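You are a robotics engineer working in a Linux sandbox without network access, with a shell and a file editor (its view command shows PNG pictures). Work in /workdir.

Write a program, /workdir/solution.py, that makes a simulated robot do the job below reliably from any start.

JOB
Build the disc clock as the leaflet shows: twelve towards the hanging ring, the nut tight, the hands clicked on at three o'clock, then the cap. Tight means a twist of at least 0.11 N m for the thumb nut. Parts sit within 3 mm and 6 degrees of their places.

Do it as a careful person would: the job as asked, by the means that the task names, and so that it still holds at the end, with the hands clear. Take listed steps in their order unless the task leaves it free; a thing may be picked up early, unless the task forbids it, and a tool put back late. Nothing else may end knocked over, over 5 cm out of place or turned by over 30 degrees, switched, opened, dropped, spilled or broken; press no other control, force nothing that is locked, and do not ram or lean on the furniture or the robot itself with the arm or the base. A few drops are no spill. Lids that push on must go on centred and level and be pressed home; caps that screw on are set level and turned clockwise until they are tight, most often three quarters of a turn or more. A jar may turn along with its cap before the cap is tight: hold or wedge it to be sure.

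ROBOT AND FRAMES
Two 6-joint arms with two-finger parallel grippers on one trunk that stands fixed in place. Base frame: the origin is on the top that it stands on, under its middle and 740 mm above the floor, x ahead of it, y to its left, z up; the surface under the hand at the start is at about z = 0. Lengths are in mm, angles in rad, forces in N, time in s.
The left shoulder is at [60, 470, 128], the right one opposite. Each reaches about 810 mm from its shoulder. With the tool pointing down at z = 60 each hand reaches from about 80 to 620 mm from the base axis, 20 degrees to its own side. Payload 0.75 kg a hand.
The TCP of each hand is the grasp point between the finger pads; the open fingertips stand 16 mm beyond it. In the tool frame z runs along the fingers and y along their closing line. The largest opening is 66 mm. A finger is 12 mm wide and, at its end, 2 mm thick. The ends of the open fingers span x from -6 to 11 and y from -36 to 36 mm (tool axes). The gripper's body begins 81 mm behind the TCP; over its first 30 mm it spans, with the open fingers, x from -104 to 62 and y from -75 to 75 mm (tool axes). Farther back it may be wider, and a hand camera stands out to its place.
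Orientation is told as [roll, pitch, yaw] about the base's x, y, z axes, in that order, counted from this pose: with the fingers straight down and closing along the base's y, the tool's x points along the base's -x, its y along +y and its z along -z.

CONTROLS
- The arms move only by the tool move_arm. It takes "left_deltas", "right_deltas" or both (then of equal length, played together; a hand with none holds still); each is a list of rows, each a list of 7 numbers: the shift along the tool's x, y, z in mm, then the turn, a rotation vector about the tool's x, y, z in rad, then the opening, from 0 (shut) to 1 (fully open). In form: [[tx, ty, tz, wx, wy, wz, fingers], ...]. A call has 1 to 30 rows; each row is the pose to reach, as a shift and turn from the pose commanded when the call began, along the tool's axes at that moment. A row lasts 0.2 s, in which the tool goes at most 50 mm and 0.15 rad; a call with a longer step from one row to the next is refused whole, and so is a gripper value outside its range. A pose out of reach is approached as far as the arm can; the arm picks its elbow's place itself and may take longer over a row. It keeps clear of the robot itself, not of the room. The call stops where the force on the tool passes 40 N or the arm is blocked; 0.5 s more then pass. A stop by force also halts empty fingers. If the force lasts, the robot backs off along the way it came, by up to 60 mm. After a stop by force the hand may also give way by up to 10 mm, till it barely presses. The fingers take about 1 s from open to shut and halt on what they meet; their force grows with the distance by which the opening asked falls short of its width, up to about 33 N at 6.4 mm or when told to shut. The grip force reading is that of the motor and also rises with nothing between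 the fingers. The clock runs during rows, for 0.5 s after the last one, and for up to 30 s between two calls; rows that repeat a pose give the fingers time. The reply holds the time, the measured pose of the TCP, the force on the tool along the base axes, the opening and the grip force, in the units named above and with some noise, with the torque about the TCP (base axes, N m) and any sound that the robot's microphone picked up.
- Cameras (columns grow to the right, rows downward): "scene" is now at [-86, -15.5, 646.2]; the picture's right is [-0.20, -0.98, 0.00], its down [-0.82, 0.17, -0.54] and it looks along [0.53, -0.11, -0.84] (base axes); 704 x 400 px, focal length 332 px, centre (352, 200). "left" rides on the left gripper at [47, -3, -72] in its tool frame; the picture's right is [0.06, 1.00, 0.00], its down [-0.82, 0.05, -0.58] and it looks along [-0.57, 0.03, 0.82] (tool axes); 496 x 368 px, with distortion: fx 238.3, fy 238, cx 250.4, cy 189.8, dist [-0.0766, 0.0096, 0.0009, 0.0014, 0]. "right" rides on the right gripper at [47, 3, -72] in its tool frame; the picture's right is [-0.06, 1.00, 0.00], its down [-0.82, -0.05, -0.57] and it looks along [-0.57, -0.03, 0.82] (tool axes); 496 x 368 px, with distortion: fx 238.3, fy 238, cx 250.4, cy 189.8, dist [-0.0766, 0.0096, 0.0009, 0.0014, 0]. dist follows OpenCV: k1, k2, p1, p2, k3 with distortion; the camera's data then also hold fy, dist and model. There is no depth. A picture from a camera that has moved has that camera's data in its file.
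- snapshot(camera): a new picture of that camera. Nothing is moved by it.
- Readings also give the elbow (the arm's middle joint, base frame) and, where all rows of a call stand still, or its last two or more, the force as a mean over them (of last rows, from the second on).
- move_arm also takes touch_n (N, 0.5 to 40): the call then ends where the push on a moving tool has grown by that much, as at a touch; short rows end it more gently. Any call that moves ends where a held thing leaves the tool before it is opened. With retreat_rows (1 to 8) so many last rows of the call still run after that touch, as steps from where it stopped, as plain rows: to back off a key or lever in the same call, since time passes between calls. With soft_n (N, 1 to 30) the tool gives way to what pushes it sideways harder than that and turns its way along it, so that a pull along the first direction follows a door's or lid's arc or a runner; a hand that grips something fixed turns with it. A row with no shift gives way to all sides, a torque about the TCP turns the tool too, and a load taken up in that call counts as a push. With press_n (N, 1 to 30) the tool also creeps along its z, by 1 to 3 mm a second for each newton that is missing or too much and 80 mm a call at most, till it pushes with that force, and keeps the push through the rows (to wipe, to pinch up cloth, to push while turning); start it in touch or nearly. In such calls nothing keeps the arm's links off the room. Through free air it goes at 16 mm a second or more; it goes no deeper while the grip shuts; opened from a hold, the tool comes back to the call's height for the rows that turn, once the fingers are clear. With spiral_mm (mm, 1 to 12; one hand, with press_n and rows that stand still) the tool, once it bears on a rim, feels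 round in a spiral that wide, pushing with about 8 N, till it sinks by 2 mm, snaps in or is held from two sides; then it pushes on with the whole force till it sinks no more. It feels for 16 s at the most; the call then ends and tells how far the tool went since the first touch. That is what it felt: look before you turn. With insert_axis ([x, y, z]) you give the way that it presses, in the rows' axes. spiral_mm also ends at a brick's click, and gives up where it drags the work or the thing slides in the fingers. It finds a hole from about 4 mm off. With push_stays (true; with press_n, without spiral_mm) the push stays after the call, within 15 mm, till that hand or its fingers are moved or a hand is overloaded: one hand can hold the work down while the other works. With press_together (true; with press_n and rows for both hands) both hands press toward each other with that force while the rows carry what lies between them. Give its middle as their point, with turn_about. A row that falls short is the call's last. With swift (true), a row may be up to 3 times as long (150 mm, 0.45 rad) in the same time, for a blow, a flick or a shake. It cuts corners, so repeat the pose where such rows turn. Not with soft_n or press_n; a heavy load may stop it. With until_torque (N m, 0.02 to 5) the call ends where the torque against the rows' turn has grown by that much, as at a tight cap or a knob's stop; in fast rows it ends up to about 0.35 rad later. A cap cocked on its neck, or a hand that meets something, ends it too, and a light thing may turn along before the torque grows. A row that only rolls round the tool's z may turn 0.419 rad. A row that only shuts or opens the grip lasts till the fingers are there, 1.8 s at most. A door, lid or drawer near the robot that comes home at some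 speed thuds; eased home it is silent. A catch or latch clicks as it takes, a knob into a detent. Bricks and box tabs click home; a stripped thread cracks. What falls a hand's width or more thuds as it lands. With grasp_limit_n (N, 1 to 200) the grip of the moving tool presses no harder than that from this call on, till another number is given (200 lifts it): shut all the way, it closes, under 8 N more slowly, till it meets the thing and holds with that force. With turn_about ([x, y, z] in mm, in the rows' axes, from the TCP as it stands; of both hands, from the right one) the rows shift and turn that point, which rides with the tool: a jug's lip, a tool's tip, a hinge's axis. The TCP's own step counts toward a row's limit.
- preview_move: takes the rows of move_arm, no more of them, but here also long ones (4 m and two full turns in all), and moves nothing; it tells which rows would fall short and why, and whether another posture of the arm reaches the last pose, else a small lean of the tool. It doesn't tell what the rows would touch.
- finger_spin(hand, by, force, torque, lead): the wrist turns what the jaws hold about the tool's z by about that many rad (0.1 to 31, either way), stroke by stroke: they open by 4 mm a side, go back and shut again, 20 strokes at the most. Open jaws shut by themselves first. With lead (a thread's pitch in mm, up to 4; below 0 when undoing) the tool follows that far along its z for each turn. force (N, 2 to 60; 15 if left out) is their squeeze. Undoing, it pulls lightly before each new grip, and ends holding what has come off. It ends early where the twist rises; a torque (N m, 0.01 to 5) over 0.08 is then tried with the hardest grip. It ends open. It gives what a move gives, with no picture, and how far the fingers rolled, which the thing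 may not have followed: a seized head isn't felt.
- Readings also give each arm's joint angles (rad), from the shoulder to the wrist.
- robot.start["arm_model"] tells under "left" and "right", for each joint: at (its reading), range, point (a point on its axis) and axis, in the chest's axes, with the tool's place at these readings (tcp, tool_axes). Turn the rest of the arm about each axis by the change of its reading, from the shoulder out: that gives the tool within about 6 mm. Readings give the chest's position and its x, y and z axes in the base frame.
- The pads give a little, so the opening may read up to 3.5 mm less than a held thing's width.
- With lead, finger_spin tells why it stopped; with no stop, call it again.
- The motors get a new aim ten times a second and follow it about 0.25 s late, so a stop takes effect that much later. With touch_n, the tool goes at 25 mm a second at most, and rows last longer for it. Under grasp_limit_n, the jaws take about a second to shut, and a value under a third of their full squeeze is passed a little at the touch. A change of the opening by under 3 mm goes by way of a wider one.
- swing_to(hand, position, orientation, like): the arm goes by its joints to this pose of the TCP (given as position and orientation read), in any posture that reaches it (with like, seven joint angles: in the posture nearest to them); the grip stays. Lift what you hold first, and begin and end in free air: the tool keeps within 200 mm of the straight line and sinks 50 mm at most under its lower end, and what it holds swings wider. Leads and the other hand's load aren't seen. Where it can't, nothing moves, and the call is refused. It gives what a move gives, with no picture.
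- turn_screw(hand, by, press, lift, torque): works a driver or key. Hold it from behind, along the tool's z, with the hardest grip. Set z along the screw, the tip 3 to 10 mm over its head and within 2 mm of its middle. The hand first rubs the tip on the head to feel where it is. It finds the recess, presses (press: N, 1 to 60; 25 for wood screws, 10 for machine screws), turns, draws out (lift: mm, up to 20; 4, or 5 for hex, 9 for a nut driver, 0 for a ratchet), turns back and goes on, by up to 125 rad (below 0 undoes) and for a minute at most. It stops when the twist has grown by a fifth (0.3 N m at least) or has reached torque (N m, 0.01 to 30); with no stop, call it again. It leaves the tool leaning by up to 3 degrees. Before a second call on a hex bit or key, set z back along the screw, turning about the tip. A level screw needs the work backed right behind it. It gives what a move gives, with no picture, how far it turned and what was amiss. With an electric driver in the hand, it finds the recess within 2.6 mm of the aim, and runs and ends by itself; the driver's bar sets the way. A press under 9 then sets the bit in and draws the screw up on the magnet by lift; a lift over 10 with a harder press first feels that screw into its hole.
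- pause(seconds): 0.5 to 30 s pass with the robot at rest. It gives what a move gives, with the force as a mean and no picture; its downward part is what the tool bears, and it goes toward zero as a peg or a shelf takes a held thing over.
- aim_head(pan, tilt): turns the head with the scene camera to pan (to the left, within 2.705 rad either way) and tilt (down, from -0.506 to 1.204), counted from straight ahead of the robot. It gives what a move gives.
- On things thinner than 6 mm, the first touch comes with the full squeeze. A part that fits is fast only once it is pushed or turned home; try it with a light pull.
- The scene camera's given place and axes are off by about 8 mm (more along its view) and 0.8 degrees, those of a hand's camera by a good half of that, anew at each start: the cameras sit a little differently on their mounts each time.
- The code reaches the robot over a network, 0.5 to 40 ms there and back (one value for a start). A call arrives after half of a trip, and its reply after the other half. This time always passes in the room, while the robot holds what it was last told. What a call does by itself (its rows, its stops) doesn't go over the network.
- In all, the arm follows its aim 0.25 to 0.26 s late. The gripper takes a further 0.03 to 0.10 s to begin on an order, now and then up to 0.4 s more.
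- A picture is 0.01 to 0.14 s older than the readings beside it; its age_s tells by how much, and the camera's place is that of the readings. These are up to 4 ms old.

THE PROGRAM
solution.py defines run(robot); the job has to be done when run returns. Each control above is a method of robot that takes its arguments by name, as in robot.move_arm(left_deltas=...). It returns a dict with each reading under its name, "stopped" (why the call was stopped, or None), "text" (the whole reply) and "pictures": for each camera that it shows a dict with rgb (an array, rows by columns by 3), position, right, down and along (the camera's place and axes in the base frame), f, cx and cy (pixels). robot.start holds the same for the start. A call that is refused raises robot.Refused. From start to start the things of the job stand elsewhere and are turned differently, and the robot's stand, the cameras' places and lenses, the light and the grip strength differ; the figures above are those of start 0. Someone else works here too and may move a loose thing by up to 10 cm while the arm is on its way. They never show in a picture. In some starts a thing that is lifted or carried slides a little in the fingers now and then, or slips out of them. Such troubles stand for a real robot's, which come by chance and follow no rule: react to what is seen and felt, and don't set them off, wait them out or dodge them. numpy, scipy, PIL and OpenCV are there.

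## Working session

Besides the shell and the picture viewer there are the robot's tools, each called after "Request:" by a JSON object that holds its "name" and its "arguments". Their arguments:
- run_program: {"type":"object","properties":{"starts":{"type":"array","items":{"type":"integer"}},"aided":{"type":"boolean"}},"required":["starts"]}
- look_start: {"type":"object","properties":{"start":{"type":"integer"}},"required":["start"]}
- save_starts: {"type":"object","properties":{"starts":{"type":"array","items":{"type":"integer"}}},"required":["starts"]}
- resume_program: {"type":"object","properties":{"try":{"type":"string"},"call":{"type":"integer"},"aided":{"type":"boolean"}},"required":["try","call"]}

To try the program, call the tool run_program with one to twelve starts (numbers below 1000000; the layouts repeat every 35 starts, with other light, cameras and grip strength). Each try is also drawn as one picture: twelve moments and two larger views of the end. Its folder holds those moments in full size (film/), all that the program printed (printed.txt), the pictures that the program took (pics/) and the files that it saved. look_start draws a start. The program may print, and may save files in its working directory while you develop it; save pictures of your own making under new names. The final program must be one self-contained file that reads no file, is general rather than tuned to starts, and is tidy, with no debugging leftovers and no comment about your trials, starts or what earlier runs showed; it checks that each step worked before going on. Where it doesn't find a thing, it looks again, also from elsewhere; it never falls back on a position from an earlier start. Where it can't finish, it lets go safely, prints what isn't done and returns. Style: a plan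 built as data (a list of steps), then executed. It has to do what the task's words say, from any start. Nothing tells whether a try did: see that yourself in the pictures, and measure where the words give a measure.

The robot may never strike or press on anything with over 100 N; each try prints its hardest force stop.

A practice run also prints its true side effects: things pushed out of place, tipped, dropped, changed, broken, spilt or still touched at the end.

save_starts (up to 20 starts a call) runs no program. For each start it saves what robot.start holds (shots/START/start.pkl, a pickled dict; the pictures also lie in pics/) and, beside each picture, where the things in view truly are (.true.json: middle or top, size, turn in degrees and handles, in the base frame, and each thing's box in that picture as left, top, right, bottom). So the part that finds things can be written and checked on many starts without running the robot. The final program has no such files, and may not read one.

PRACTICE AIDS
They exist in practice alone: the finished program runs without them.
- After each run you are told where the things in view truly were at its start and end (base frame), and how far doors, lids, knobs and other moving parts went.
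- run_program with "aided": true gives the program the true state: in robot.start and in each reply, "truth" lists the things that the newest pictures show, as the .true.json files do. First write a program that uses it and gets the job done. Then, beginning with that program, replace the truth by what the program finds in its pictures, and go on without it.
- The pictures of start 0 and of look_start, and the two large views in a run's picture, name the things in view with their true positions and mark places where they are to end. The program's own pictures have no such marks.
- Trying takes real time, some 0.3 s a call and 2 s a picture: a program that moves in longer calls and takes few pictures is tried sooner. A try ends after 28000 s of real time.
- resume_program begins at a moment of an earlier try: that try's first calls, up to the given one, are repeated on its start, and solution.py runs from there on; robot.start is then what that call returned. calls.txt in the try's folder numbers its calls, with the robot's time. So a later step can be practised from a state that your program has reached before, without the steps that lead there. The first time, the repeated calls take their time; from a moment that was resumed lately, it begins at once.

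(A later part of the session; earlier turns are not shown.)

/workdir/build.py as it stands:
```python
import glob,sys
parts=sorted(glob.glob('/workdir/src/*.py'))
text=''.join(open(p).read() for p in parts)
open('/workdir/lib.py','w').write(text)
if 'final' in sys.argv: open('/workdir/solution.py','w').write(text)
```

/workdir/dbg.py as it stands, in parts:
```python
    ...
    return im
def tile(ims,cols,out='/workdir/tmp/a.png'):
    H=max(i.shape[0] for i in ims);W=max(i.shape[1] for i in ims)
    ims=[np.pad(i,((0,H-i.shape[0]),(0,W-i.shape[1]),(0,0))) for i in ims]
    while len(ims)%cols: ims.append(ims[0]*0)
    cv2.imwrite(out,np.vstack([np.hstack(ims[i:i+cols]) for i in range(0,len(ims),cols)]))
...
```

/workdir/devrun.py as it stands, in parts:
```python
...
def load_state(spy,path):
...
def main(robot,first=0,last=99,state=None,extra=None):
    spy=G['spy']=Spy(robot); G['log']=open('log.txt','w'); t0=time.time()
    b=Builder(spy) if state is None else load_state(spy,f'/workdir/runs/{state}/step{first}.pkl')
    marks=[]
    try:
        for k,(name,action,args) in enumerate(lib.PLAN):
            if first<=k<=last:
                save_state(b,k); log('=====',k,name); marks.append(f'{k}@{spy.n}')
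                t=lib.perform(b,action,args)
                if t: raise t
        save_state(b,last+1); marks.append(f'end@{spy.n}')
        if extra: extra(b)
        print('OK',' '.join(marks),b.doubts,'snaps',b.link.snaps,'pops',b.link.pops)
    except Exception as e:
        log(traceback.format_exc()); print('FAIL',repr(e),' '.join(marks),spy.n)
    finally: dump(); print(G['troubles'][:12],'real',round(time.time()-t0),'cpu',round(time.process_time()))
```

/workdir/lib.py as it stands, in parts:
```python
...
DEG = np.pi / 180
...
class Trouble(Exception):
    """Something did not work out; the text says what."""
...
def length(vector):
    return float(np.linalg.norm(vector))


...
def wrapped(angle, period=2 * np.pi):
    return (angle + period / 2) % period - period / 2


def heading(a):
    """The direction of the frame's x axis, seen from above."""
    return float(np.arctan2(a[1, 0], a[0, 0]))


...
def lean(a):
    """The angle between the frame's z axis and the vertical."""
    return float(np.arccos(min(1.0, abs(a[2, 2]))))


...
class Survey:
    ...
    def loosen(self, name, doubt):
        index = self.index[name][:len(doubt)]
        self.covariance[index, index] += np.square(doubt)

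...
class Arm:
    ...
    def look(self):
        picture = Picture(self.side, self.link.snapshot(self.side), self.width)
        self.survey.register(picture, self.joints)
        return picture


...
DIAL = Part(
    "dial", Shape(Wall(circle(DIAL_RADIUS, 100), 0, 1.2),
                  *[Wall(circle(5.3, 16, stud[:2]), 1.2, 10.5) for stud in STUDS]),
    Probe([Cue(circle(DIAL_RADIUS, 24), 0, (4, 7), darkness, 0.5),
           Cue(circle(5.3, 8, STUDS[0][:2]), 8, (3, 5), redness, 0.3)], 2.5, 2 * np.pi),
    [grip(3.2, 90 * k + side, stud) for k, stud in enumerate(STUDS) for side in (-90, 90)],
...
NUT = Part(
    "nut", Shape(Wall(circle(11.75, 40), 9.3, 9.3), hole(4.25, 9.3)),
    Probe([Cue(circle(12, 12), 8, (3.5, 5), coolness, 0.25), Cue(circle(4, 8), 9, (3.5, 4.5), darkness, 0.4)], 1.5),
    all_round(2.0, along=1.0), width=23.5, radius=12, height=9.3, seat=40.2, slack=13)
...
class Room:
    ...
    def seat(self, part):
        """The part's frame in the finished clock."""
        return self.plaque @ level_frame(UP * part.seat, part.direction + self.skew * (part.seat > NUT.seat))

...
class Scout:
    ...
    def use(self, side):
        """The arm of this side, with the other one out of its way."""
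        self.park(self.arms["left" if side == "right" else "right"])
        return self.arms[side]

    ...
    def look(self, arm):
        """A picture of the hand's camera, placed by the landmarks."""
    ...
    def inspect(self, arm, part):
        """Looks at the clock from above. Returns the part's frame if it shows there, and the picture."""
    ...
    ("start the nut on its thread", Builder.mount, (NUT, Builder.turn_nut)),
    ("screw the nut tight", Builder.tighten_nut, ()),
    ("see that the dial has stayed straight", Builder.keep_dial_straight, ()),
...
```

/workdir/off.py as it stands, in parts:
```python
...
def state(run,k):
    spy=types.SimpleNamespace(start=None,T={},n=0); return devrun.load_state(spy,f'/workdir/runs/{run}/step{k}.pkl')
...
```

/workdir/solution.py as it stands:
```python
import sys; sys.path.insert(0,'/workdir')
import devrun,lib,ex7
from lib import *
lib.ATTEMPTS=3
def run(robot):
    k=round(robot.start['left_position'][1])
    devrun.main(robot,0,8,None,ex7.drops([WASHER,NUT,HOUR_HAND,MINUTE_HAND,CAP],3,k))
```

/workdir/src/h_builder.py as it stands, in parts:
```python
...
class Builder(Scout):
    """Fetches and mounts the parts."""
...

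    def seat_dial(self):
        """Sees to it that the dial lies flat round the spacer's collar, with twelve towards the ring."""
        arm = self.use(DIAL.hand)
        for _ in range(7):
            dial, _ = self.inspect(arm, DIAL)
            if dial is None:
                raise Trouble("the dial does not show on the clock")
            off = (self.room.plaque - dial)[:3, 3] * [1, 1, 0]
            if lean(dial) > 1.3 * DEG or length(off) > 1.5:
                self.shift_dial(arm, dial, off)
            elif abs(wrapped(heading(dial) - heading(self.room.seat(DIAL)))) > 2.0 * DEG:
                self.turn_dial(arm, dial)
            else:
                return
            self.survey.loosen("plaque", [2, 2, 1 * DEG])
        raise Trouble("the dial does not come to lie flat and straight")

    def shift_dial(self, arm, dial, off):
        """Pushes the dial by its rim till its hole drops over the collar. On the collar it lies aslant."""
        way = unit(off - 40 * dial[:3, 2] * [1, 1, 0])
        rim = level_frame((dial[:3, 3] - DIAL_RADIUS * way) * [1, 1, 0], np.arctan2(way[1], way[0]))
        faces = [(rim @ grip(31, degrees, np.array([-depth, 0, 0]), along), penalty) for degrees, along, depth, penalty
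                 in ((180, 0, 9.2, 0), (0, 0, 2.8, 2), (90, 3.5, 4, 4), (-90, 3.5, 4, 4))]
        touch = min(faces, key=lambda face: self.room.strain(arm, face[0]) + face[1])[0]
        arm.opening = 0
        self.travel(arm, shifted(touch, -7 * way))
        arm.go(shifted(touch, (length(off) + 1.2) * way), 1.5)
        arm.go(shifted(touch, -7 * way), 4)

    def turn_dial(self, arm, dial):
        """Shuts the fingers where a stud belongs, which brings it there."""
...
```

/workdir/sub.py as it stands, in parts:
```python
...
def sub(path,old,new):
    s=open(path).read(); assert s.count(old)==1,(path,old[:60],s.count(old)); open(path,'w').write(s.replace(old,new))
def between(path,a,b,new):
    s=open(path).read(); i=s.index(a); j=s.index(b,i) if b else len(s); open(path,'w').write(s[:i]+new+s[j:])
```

```bash
cd /workdir && for d in runs/042_start*; do echo $d; grep "inspect dial" $d/log.txt | cut -c1-110 | tail -3; done; grep -n "inspect dial" runs/043*/log.txt | cut -c1-130
```

```text
runs/042_start35
 211 inspect dial [-0.1 -1.6  0.3] y-0.1 t2.8 <[212. -29.  35.] y87 t3> <[210.2 -29.    0. ] y85 t0>
 216 inspect dial [ 0.2  0.9 -0.1] y0.3 t0.6 <[209. -29.  37.] y87 t0> <[210.2 -29.    0. ] y85 t0>
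 496 inspect dial [ 0.   1.  -0.3] y-6.6 t0.2 <[168. -50.  37.] y72 t0> <[168.8 -50.7   0. ] y76 t0>
runs/042_start37
 142 inspect dial [ 0.7 -0.3 -0.2] y1.1 t0.3 <[146.   9.  37.] y5 t0> <[146.    9.7   0. ] y2 t0>
 145 inspect dial [ 0.7 -0.2 -0.3] y1.0 t0.3 <[146.   9.  37.] y5 t0> <[146.    9.7   0. ] y2 t0>
 330 inspect dial [ 1.  -0.6  0. ] y-1.0 t0.1 <[140. -11.  37.] y-7 t0> <[140.1 -10.6   0. ] y-9 t0>
runs/042_start38
 154 inspect dial [-0.1 -0.8 -0.2] y-0.2 t0.5 <[227.  53.  37.] y-74 t0> <[228.   52.8   0. ] y-77 t0>
 156 inspect dial [-0.1 -0.7 -0.2] y-0.2 t0.6 <[227.  53.  37.] y-74 t0> <[228.   52.8   0. ] y-77 t0>
 357 inspect dial [-0.4 -0.7 -0.3] y-5.0 t0.4 <[214.  33.  37.] y-91 t0> <[214.  33.   0.] y-90 t0>
runs/042_start42
 156 inspect dial [ 0.1 -1.2 -0.2] y0.0 t0.2 <[151.  53.  37.] y-80 t0> <[151.7  52.9   0. ] y-82 t0>
 158 inspect dial [ 0.1 -1.1 -0.2] y-0.1 t0.1 <[151.  53.  37.] y-80 t0> <[151.7  52.9   0. ] y-82 t0>
 374 inspect dial [ 0.1 -0.7 -0.4] y-3.7 t0.2 <[134.  36.  37.] y-93 t0> <[135.2  36.    0. ] y-91 t0>
runs/042_start44
 162 inspect dial [-0.6 -0.1 -0.5] y-0.5 t0.3 <[151.  35.  37.] y98 t0> <[150.9  35.    0. ] y96 t0>
 164 inspect dial [-0.7 -0.1 -0.5] y-0.4 t0.4 <[151.  35.  37.] y98 t0> <[150.9  35.    0. ] y96 t0>
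 367 inspect dial [-0.8 -0.1 -0.4] y-2.4 t0.0 <[128.   4.  37.] y88 t0> <[127.7   4.    0. ] y88 t0>
runs/042_start45
 180 inspect dial [-0.3 -0.1 -0.2] y2.7 t0.3 <[172.  44.  37.] y11 t0> <[172.   44.2   0. ] y5 t0>
 191 inspect dial [-0.2 -0.3 -0.2] y-0.3 t0.2 <[172.  44.  37.] y8 t0> <[172.   44.2   0. ] y5 t0>
 380 inspect dial [-0.2 -0.8 -0.2] y-2.4 t0.1 <[159.  19.  37.] y-3 t0> <[160.   20.5   0. ] y-3 t0>
runs/042_start47
 179 inspect dial [-0.3 -0.2 -0.2] y-0.3 t0.4 <[214.  -1.  37.] y-90 t0> <[214.3  -1.    0. ] y-92 t0>
 181 inspect dial [-0.3 -0.4 -0.2] y-0.3 t0.2 <[214.  -1.  37.] y-90 t0> <[214.3  -1.    0. ] y-92 t0>
 375 inspect dial [ 0.5 -0.3 -0.1] y-3.1 t0.1 <[205. -20.  37.] y-101 t0> <[205.7 -20.2   0. ] y-101 t0>
runs/042_start48
 150 inspect dial [ 0.   0.1 -0.3] y-0.9 t0.1 <[196.  33.  37.] y14 t0> <[196.2  32.1   0. ] y12 t0>
 152 inspect dial [ 0.1  0.1 -0.3] y-1.0 t0.2 <[196.  33.  37.] y14 t0> <[196.2  32.1   0. ] y12 t0>
 343 inspect dial [-0.1  0.7 -0.3] y-3.0 t0.2 <[185.  12.  37.] y3 t0> <[186.   11.5   0. ] y3 t0>
runs/042_start62
 174 inspect dial [-0.9 -0.8 -0.3] y-0.0 t0.4 <[160.  18.  37.] y-6 t0> <[160.1  19.3   0. ] y-8 t0>
 176 inspect dial [-0.7 -0.7 -0.2] y-0.2 t0.2 <[160.  18.  37.] y-6 t0> <[160.1  19.3   0. ] y-8 t0>
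 334 inspect dial [-0.2 -0.5 -0.3] y-4.1 t0.3 <[155.   5.  37.] y-13 t0> <[155.2   6.    0. ] y-13 t0>
runs/043_start49/log.txt:217: 174 inspect dial [-0.5 -1.6 -0. ] y0.2 t0.7 <[242.  47.  37.] y-177 t0> <[242.   45.8   0. ] y179 t0
runs/043_start49/log.txt:222: 176 inspect dial [-0.6 -1.5 -0.1] y0.0 t0.4 <[242.  47.  37.] y-177 t0> <[242.   45.8   0. ] y179 t0
runs/043_start49/log.txt:230: 182 inspect dial [ 0.   0.1 -0.2] y0.1 t0.1 <[241.  46.  37.] y-177 t0> <[242.   45.8   0. ] y179 t0
runs/043_start50/log.txt:207: 158 inspect dial [-1.1 -0.2  0.2] y0.1 t2.1 <[202.  34.  35.] y75 t3> <[202.1  36.5   0. ] y71 t0>
runs/043_start50/log.txt:212: 160 inspect dial [-1.2 -0.2  0.1] y0.0 t2.3 <[202.  34.  35.] y75 t3> <[202.1  36.5   0. ] y71 t0>
runs/043_start50/log.txt:220: 165 inspect dial [ 0.8  0.  -0.3] y0.6 t0.2 <[202.  37.  37.] y75 t0> <[202.1  36.5   0. ] y71 t0>
runs/043_start54/log.txt:201: 142 inspect dial [-0.2 -0.3 -0.2] y-0.3 t0.4 <[188.  50.  37.] y24 t0> <[187.6  50.8   0. ] y21 t0>
runs/043_start54/log.txt:206: 144 inspect dial [-0.2 -0.4 -0.2] y-0.3 t0.3 <[188.  50.  37.] y24 t0> <[187.6  50.8   0. ] y21 t0>
```

```bash
cd /workdir && cat > /tmp/e.py <<'EOF'
from sub import *
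between(H,'    def seat_dial(self):','    def shift_dial(','''    def seat_dial(self, side=DIAL.hand):
        """Sees to it that the dial lies flat round the spacer's collar, with twelve towards the ring.

        The hand of this side takes the first look.
        """
        for _ in range(8):
            arm = self.use(side)
            dial = self.see_dial(arm)
            off = (self.room.plaque - dial)[:3, 3] * [1, 1, 0]
            flat = lean(dial) < 1.3 * DEG and length(off) < 1.8
            if flat and abs(wrapped(heading(dial) - heading(self.room.seat(DIAL)))) < 2.0 * DEG:
                return
            if side != DIAL.hand:
                side = DIAL.hand
                continue
            if flat:
                self.turn_dial(arm, dial)
            else:
                self.shift_dial(arm, dial, off)
            self.survey.loosen("plaque", [2, 2, 1 * DEG])
        raise Trouble("the dial does not come to lie flat and straight")

    def see_dial(self, arm):
        dial, _ = self.inspect(arm, DIAL)
        if dial is None:
            raise Trouble("the dial does not show on the clock")
        return dial

''')
sub(H,'''            dial, _ = self.inspect(arm, DIAL)
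            if dial is None:
                raise Trouble("the dial does not show on the clock")
            skew = wrapped(heading(dial) - heading(self.room.plaque))
''','''            skew = wrapped(heading(self.see_dial(arm)) - heading(self.room.plaque))
''')
sub(I,'''    ("screw the nut tight"''','''    ("see that the dial still lies right", Builder.seat_dial, (NUT.hand,)),
    ("screw the nut tight"''')
sub('/workdir/devrun.py',"load_state(spy,f'/workdir/runs/{state}/step{first}.pkl')","load_state(spy,f\"/workdir/runs/{state.split(':')[0]}/step{(state.split(':')+[first])[1]}.pkl\")")
EOF
python3 /tmp/e.py; cat sub.py; sed -n '/def seat_dial/,/def turn_dial/p' src/h_builder.py | grep -n "def "; sed -n '/def keep_dial_straight/,$p' src/h_builder.py
```

```text
D='src/d_arm.py'; H='src/h_builder.py'; E='src/e_parts.py'; I='src/i_plan.py'; R='src/f_room.py'; S='src/g_scout.py'; B='src/b_picture.py'; C='src/c_survey.py'; A='src/a_geometry.py'
def sub(path,old,new):
    s=open(path).read(); assert s.count(old)==1,(path,old[:60],s.count(old)); open(path,'w').write(s.replace(old,new))
def between(path,a,b,new):
    s=open(path).read(); i=s.index(a); j=s.index(b,i) if b else len(s); open(path,'w').write(s[:i]+new+s[j:])
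1:    def seat_dial(self, side=DIAL.hand):
23:    def see_dial(self, arm):
29:    def shift_dial(self, arm, dial, off):
41:    def turn_dial(self, arm, dial):
    def keep_dial_straight(self):
        """If the nut has dragged the dial round, it is slackened, the dial is set right and it is tightened again."""
        arm = self.use(NUT.hand)
        for _ in range(3):
            skew = wrapped(heading(self.see_dial(arm)) - heading(self.room.plaque))
            if abs(skew) < 4.5 * DEG:
                self.room.skew = skew / 2
                return
            self.take_nut(arm, 1.0, 2.0, 43.5, FULL_SQUEEZE)
            arm.push(3)
            arm.roll(-2.0, 0.08)
            self.let_go(arm)
            self.seat_dial()
            self.tighten_nut()
        raise Trouble("the dial turns with the nut")
```

```bash
cd /workdir && python3 build.py final && python3 -c "import solution"; cp solution.py tmp/final_044.py
```

```text
(no output)
```

Request:
{"name": "run_program", "arguments": {"starts": [116,119,120]}}

```text
start 116: the program ran to its end; ended at 975 s after 526 calls; force stops 0; side effects: none; picture: runs/044_start116/film.png
truly, at the start (base frame, mm): clock plaque middle [228.0, 39.0, 10.0], turned -166.0 degrees; rubber spacer middle [325.0, -188.0, 5.0], turned 176.0 degrees; painted dial middle [180.0, 242.0, 35.0], turned -58.0 degrees; brass washer middle [273.0, -260.0, 18.0], turned -90.0 degrees; clock movement middle [91.0, -299.0, 38.0], turned -54.0 degrees; thumb nut middle [192.0, -243.0, 14.0], turned -13.0 degrees; hour hand middle [138.0, -194.0, 21.0], turned -90.0 degrees; minute hand middle [147.0, -125.0, 21.0], turned -90.0 degrees; clock leaflet middle [444.0, 111.0, 133.0], turned -88.0 degrees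; clock parts board middle [198.0, -185.0, 12.0], turned -90.0 degrees; dial rest middle [180.0, 242.0, 18.0], turned -83.0 degrees
truly, at the end (base frame, mm): clock plaque middle [213.0, 18.0, 10.0], turned -180.0 degrees; rubber spacer middle [212.0, 27.0, 34.0], turned -100.0 degrees; painted dial middle [213.0, 27.0, 42.0], turned -178.0 degrees; clock movement middle [213.0, 27.0, 43.0], turned -90.0 degrees; minute hand middle [213.0, 3.0, 64.0], turned -178.0 degrees; centre cap middle [213.0, 27.0, 75.0], turned -174.0 degrees; clock parts board middle [197.0, -185.0, 12.0], turned -90.0 degrees; dial rest middle [180.0, 243.0, 18.0], turned -83.0 degrees; clock leaflet middle [444.0, 111.0, 133.0], turned -88.0 degrees; brush box middle [270.0, -723.0, 10.0], turned 1.0 degrees
The clock is built.

start 119: the program ran to its end; ended at 946 s after 516 calls; force stops 0; side effects: none; picture: runs/044_start119/film.png
truly, at the start (base frame, mm): clock plaque middle [235.0, 55.0, 10.0], turned 90.0 degrees; rubber spacer middle [365.0, -289.0, 5.0], turned 27.0 degrees; painted dial middle [158.0, 270.0, 35.0], turned -84.0 degrees; brass washer middle [272.0, -238.0, 18.0], turned -85.0 degrees; clock movement middle [270.0, -362.0, 31.0], turned -62.0 degrees; thumb nut middle [213.0, -243.0, 14.0], turned -85.0 degrees; hour hand middle [133.0, -183.0, 21.0], turned -85.0 degrees; minute hand middle [136.0, -113.0, 21.0], turned -85.0 degrees; clock leaflet middle [433.0, 20.0, 133.0], turned -90.0 degrees; clock parts board middle [192.0, -169.0, 12.0], turned -85.0 degrees; dial rest middle [158.0, 270.0, 18.0], turned -109.0 degrees
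truly, at the end (base frame, mm): clock plaque middle [217.0, 19.0, 10.0], turned 90.0 degrees; painted dial middle [225.0, 20.0, 42.0], turned 94.0 degrees; brass washer middle [226.0, 20.0, 39.0], turned -7.0 degrees; clock movement middle [226.0, 19.0, 43.0], turned 0.0 degrees; thumb nut middle [226.0, 19.0, 44.0], turned 80.0 degrees; hour hand middle [225.0, 33.0, 55.0], turned 91.0 degrees; minute hand middle [202.0, 18.0, 64.0], turned 91.0 degrees; centre cap middle [226.0, 19.0, 75.0], turned -69.0 degrees; dial rest middle [157.0, 272.0, 18.0], turned -109.0 degrees; clock parts board middle [193.0, -170.0, 12.0], turned -85.0 degrees; clock leaflet middle [433.0, 20.0, 133.0], turned -90.0 degrees; brush box middle [270.0, -723.0, 10.0], turned 1.0 degrees
The clock is built.

start 120: the program ran to its end; ended at 802 s after 454 calls; force stops 0; side effects: none; picture: runs/044_start120/film.png
truly, at the start (base frame, mm): clock plaque middle [205.0, 45.0, 10.0], turned -19.0 degrees; rubber spacer middle [199.0, -339.0, 5.0], turned -46.0 degrees; painted dial middle [167.0, 244.0, 35.0], turned -61.0 degrees; brass washer middle [273.0, -260.0, 18.0], turned -90.0 degrees; clock movement middle [379.0, -268.0, 31.0], turned 140.0 degrees; thumb nut middle [210.0, -245.0, 14.0], turned 14.0 degrees; hour hand middle [138.0, -194.0, 21.0], turned -90.0 degrees; minute hand middle [147.0, -125.0, 21.0], turned -90.0 degrees; centre cap middle [191.0, -164.0, 15.0], turned -166.0 degrees; clock leaflet middle [437.0, 56.0, 133.0], turned -88.0 degrees; clock parts board middle [198.0, -185.0, 12.0], turned -90.0 degrees; dial rest middle [167.0, 244.0, 18.0], turned -86.0 degrees
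truly, at the end (base frame, mm): clock plaque middle [188.0, 22.0, 10.0], turned -27.0 degrees; rubber spacer middle [184.0, 14.0, 34.0], turned -5.0 degrees; painted dial middle [184.0, 14.0, 42.0], turned -26.0 degrees; brass washer middle [184.0, 14.0, 39.0], turned -28.0 degrees; clock movement middle [184.0, 14.0, 43.0], turned -117.0 degrees; thumb nut middle [184.0, 14.0, 44.0], turned -132.0 degrees; hour hand middle [197.0, 8.0, 55.0], turned -26.0 degrees; minute hand middle [195.0, 35.0, 64.0], turned -28.0 degrees; centre cap middle [184.0, 14.0, 75.0], turned -73.0 degrees; clock parts board middle [198.0, -192.0, 12.0], turned -90.0 degrees; dial rest middle [167.0, 244.0, 18.0], turned -86.0 degrees; clock leaflet middle [437.0, 56.0, 133.0], turned -88.0 degrees; brush box middle [270.0, -723.0, 10.0], turned 1.0 degrees
The clock is built.
```

```bash
cd /workdir && ls runs/044_start116 runs/044_start116/film | head -40
```

```text
runs/044_start116:
calls.txt
film
film.png
pics
printed.txt
solution.py

runs/044_start116/film:
00_0s.png
01_43s.png
02_83s.png
03_126s.png
04_182s.png
05_239s.png
06_333s.png
07_460s.png
08_632s.png
09_742s.png
10_866s.png
11_975s.png
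```

View /workdir/runs/044_start116/film.png

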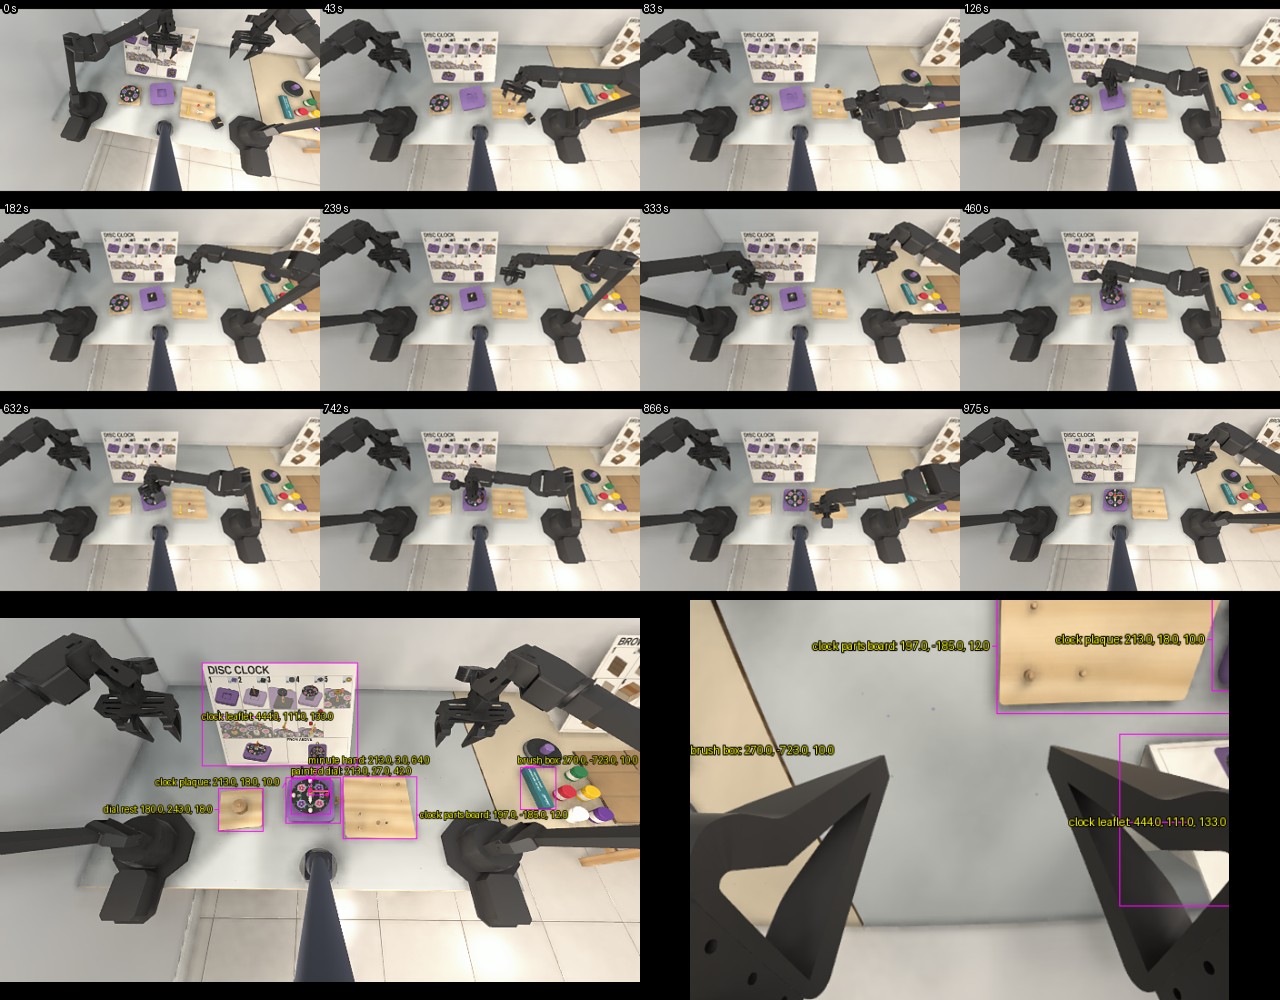

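```bash
cd /workdir && cat > endv.py <<'EOF'
"""montage of the last hand picture of each try: endv.py run"""
import sys,glob,cv2,numpy as np
out=[]
for d in sorted(glob.glob(f'runs/{sys.argv[1]}_*')):
    f=sorted(glob.glob(d+'/pics/*_right.png'))[-1]; im=cv2.imread(f)[20:300,90:410]
    im=cv2.resize(im,None,fx=1.25,fy=1.25,interpolation=cv2.INTER_CUBIC); cv2.putText(im,d.split('_')[-1],(5,20),0,0.6,(0,255,255),2); out.append(im)
while len(out)%3: out.append(out[0]*0)
cv2.imwrite('tmp/a.png',np.vstack([np.hstack(out[i:i+3]) for i in range(0,len(out),3)]))
EOF
python3 endv.py 044; ls runs/044_start116/pics | tail -3; sed -n '300,304p' runs/044_start116/calls.txt | cut -c1-300
```

```text
566_right.png
578_right.json
578_right.png
300 549.2 s move_arm
301 550.4 s move_arm
302 551.5 s move_arm
303 552.7 s move_arm
304 553.9 s move_arm
```

View /workdir/tmp/a.png

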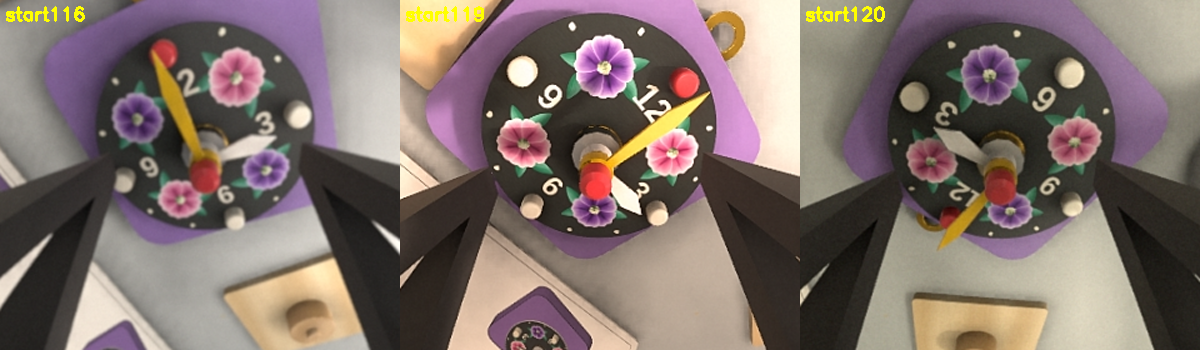

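```bash
cd /workdir && cat > dev_stub.py <<'EOF'
import sys; sys.path.insert(0,'/workdir')
import devrun,lib
def run(robot): devrun.main(robot)
EOF
cp dev_stub.py solution.py
```

```text
(no output)
```

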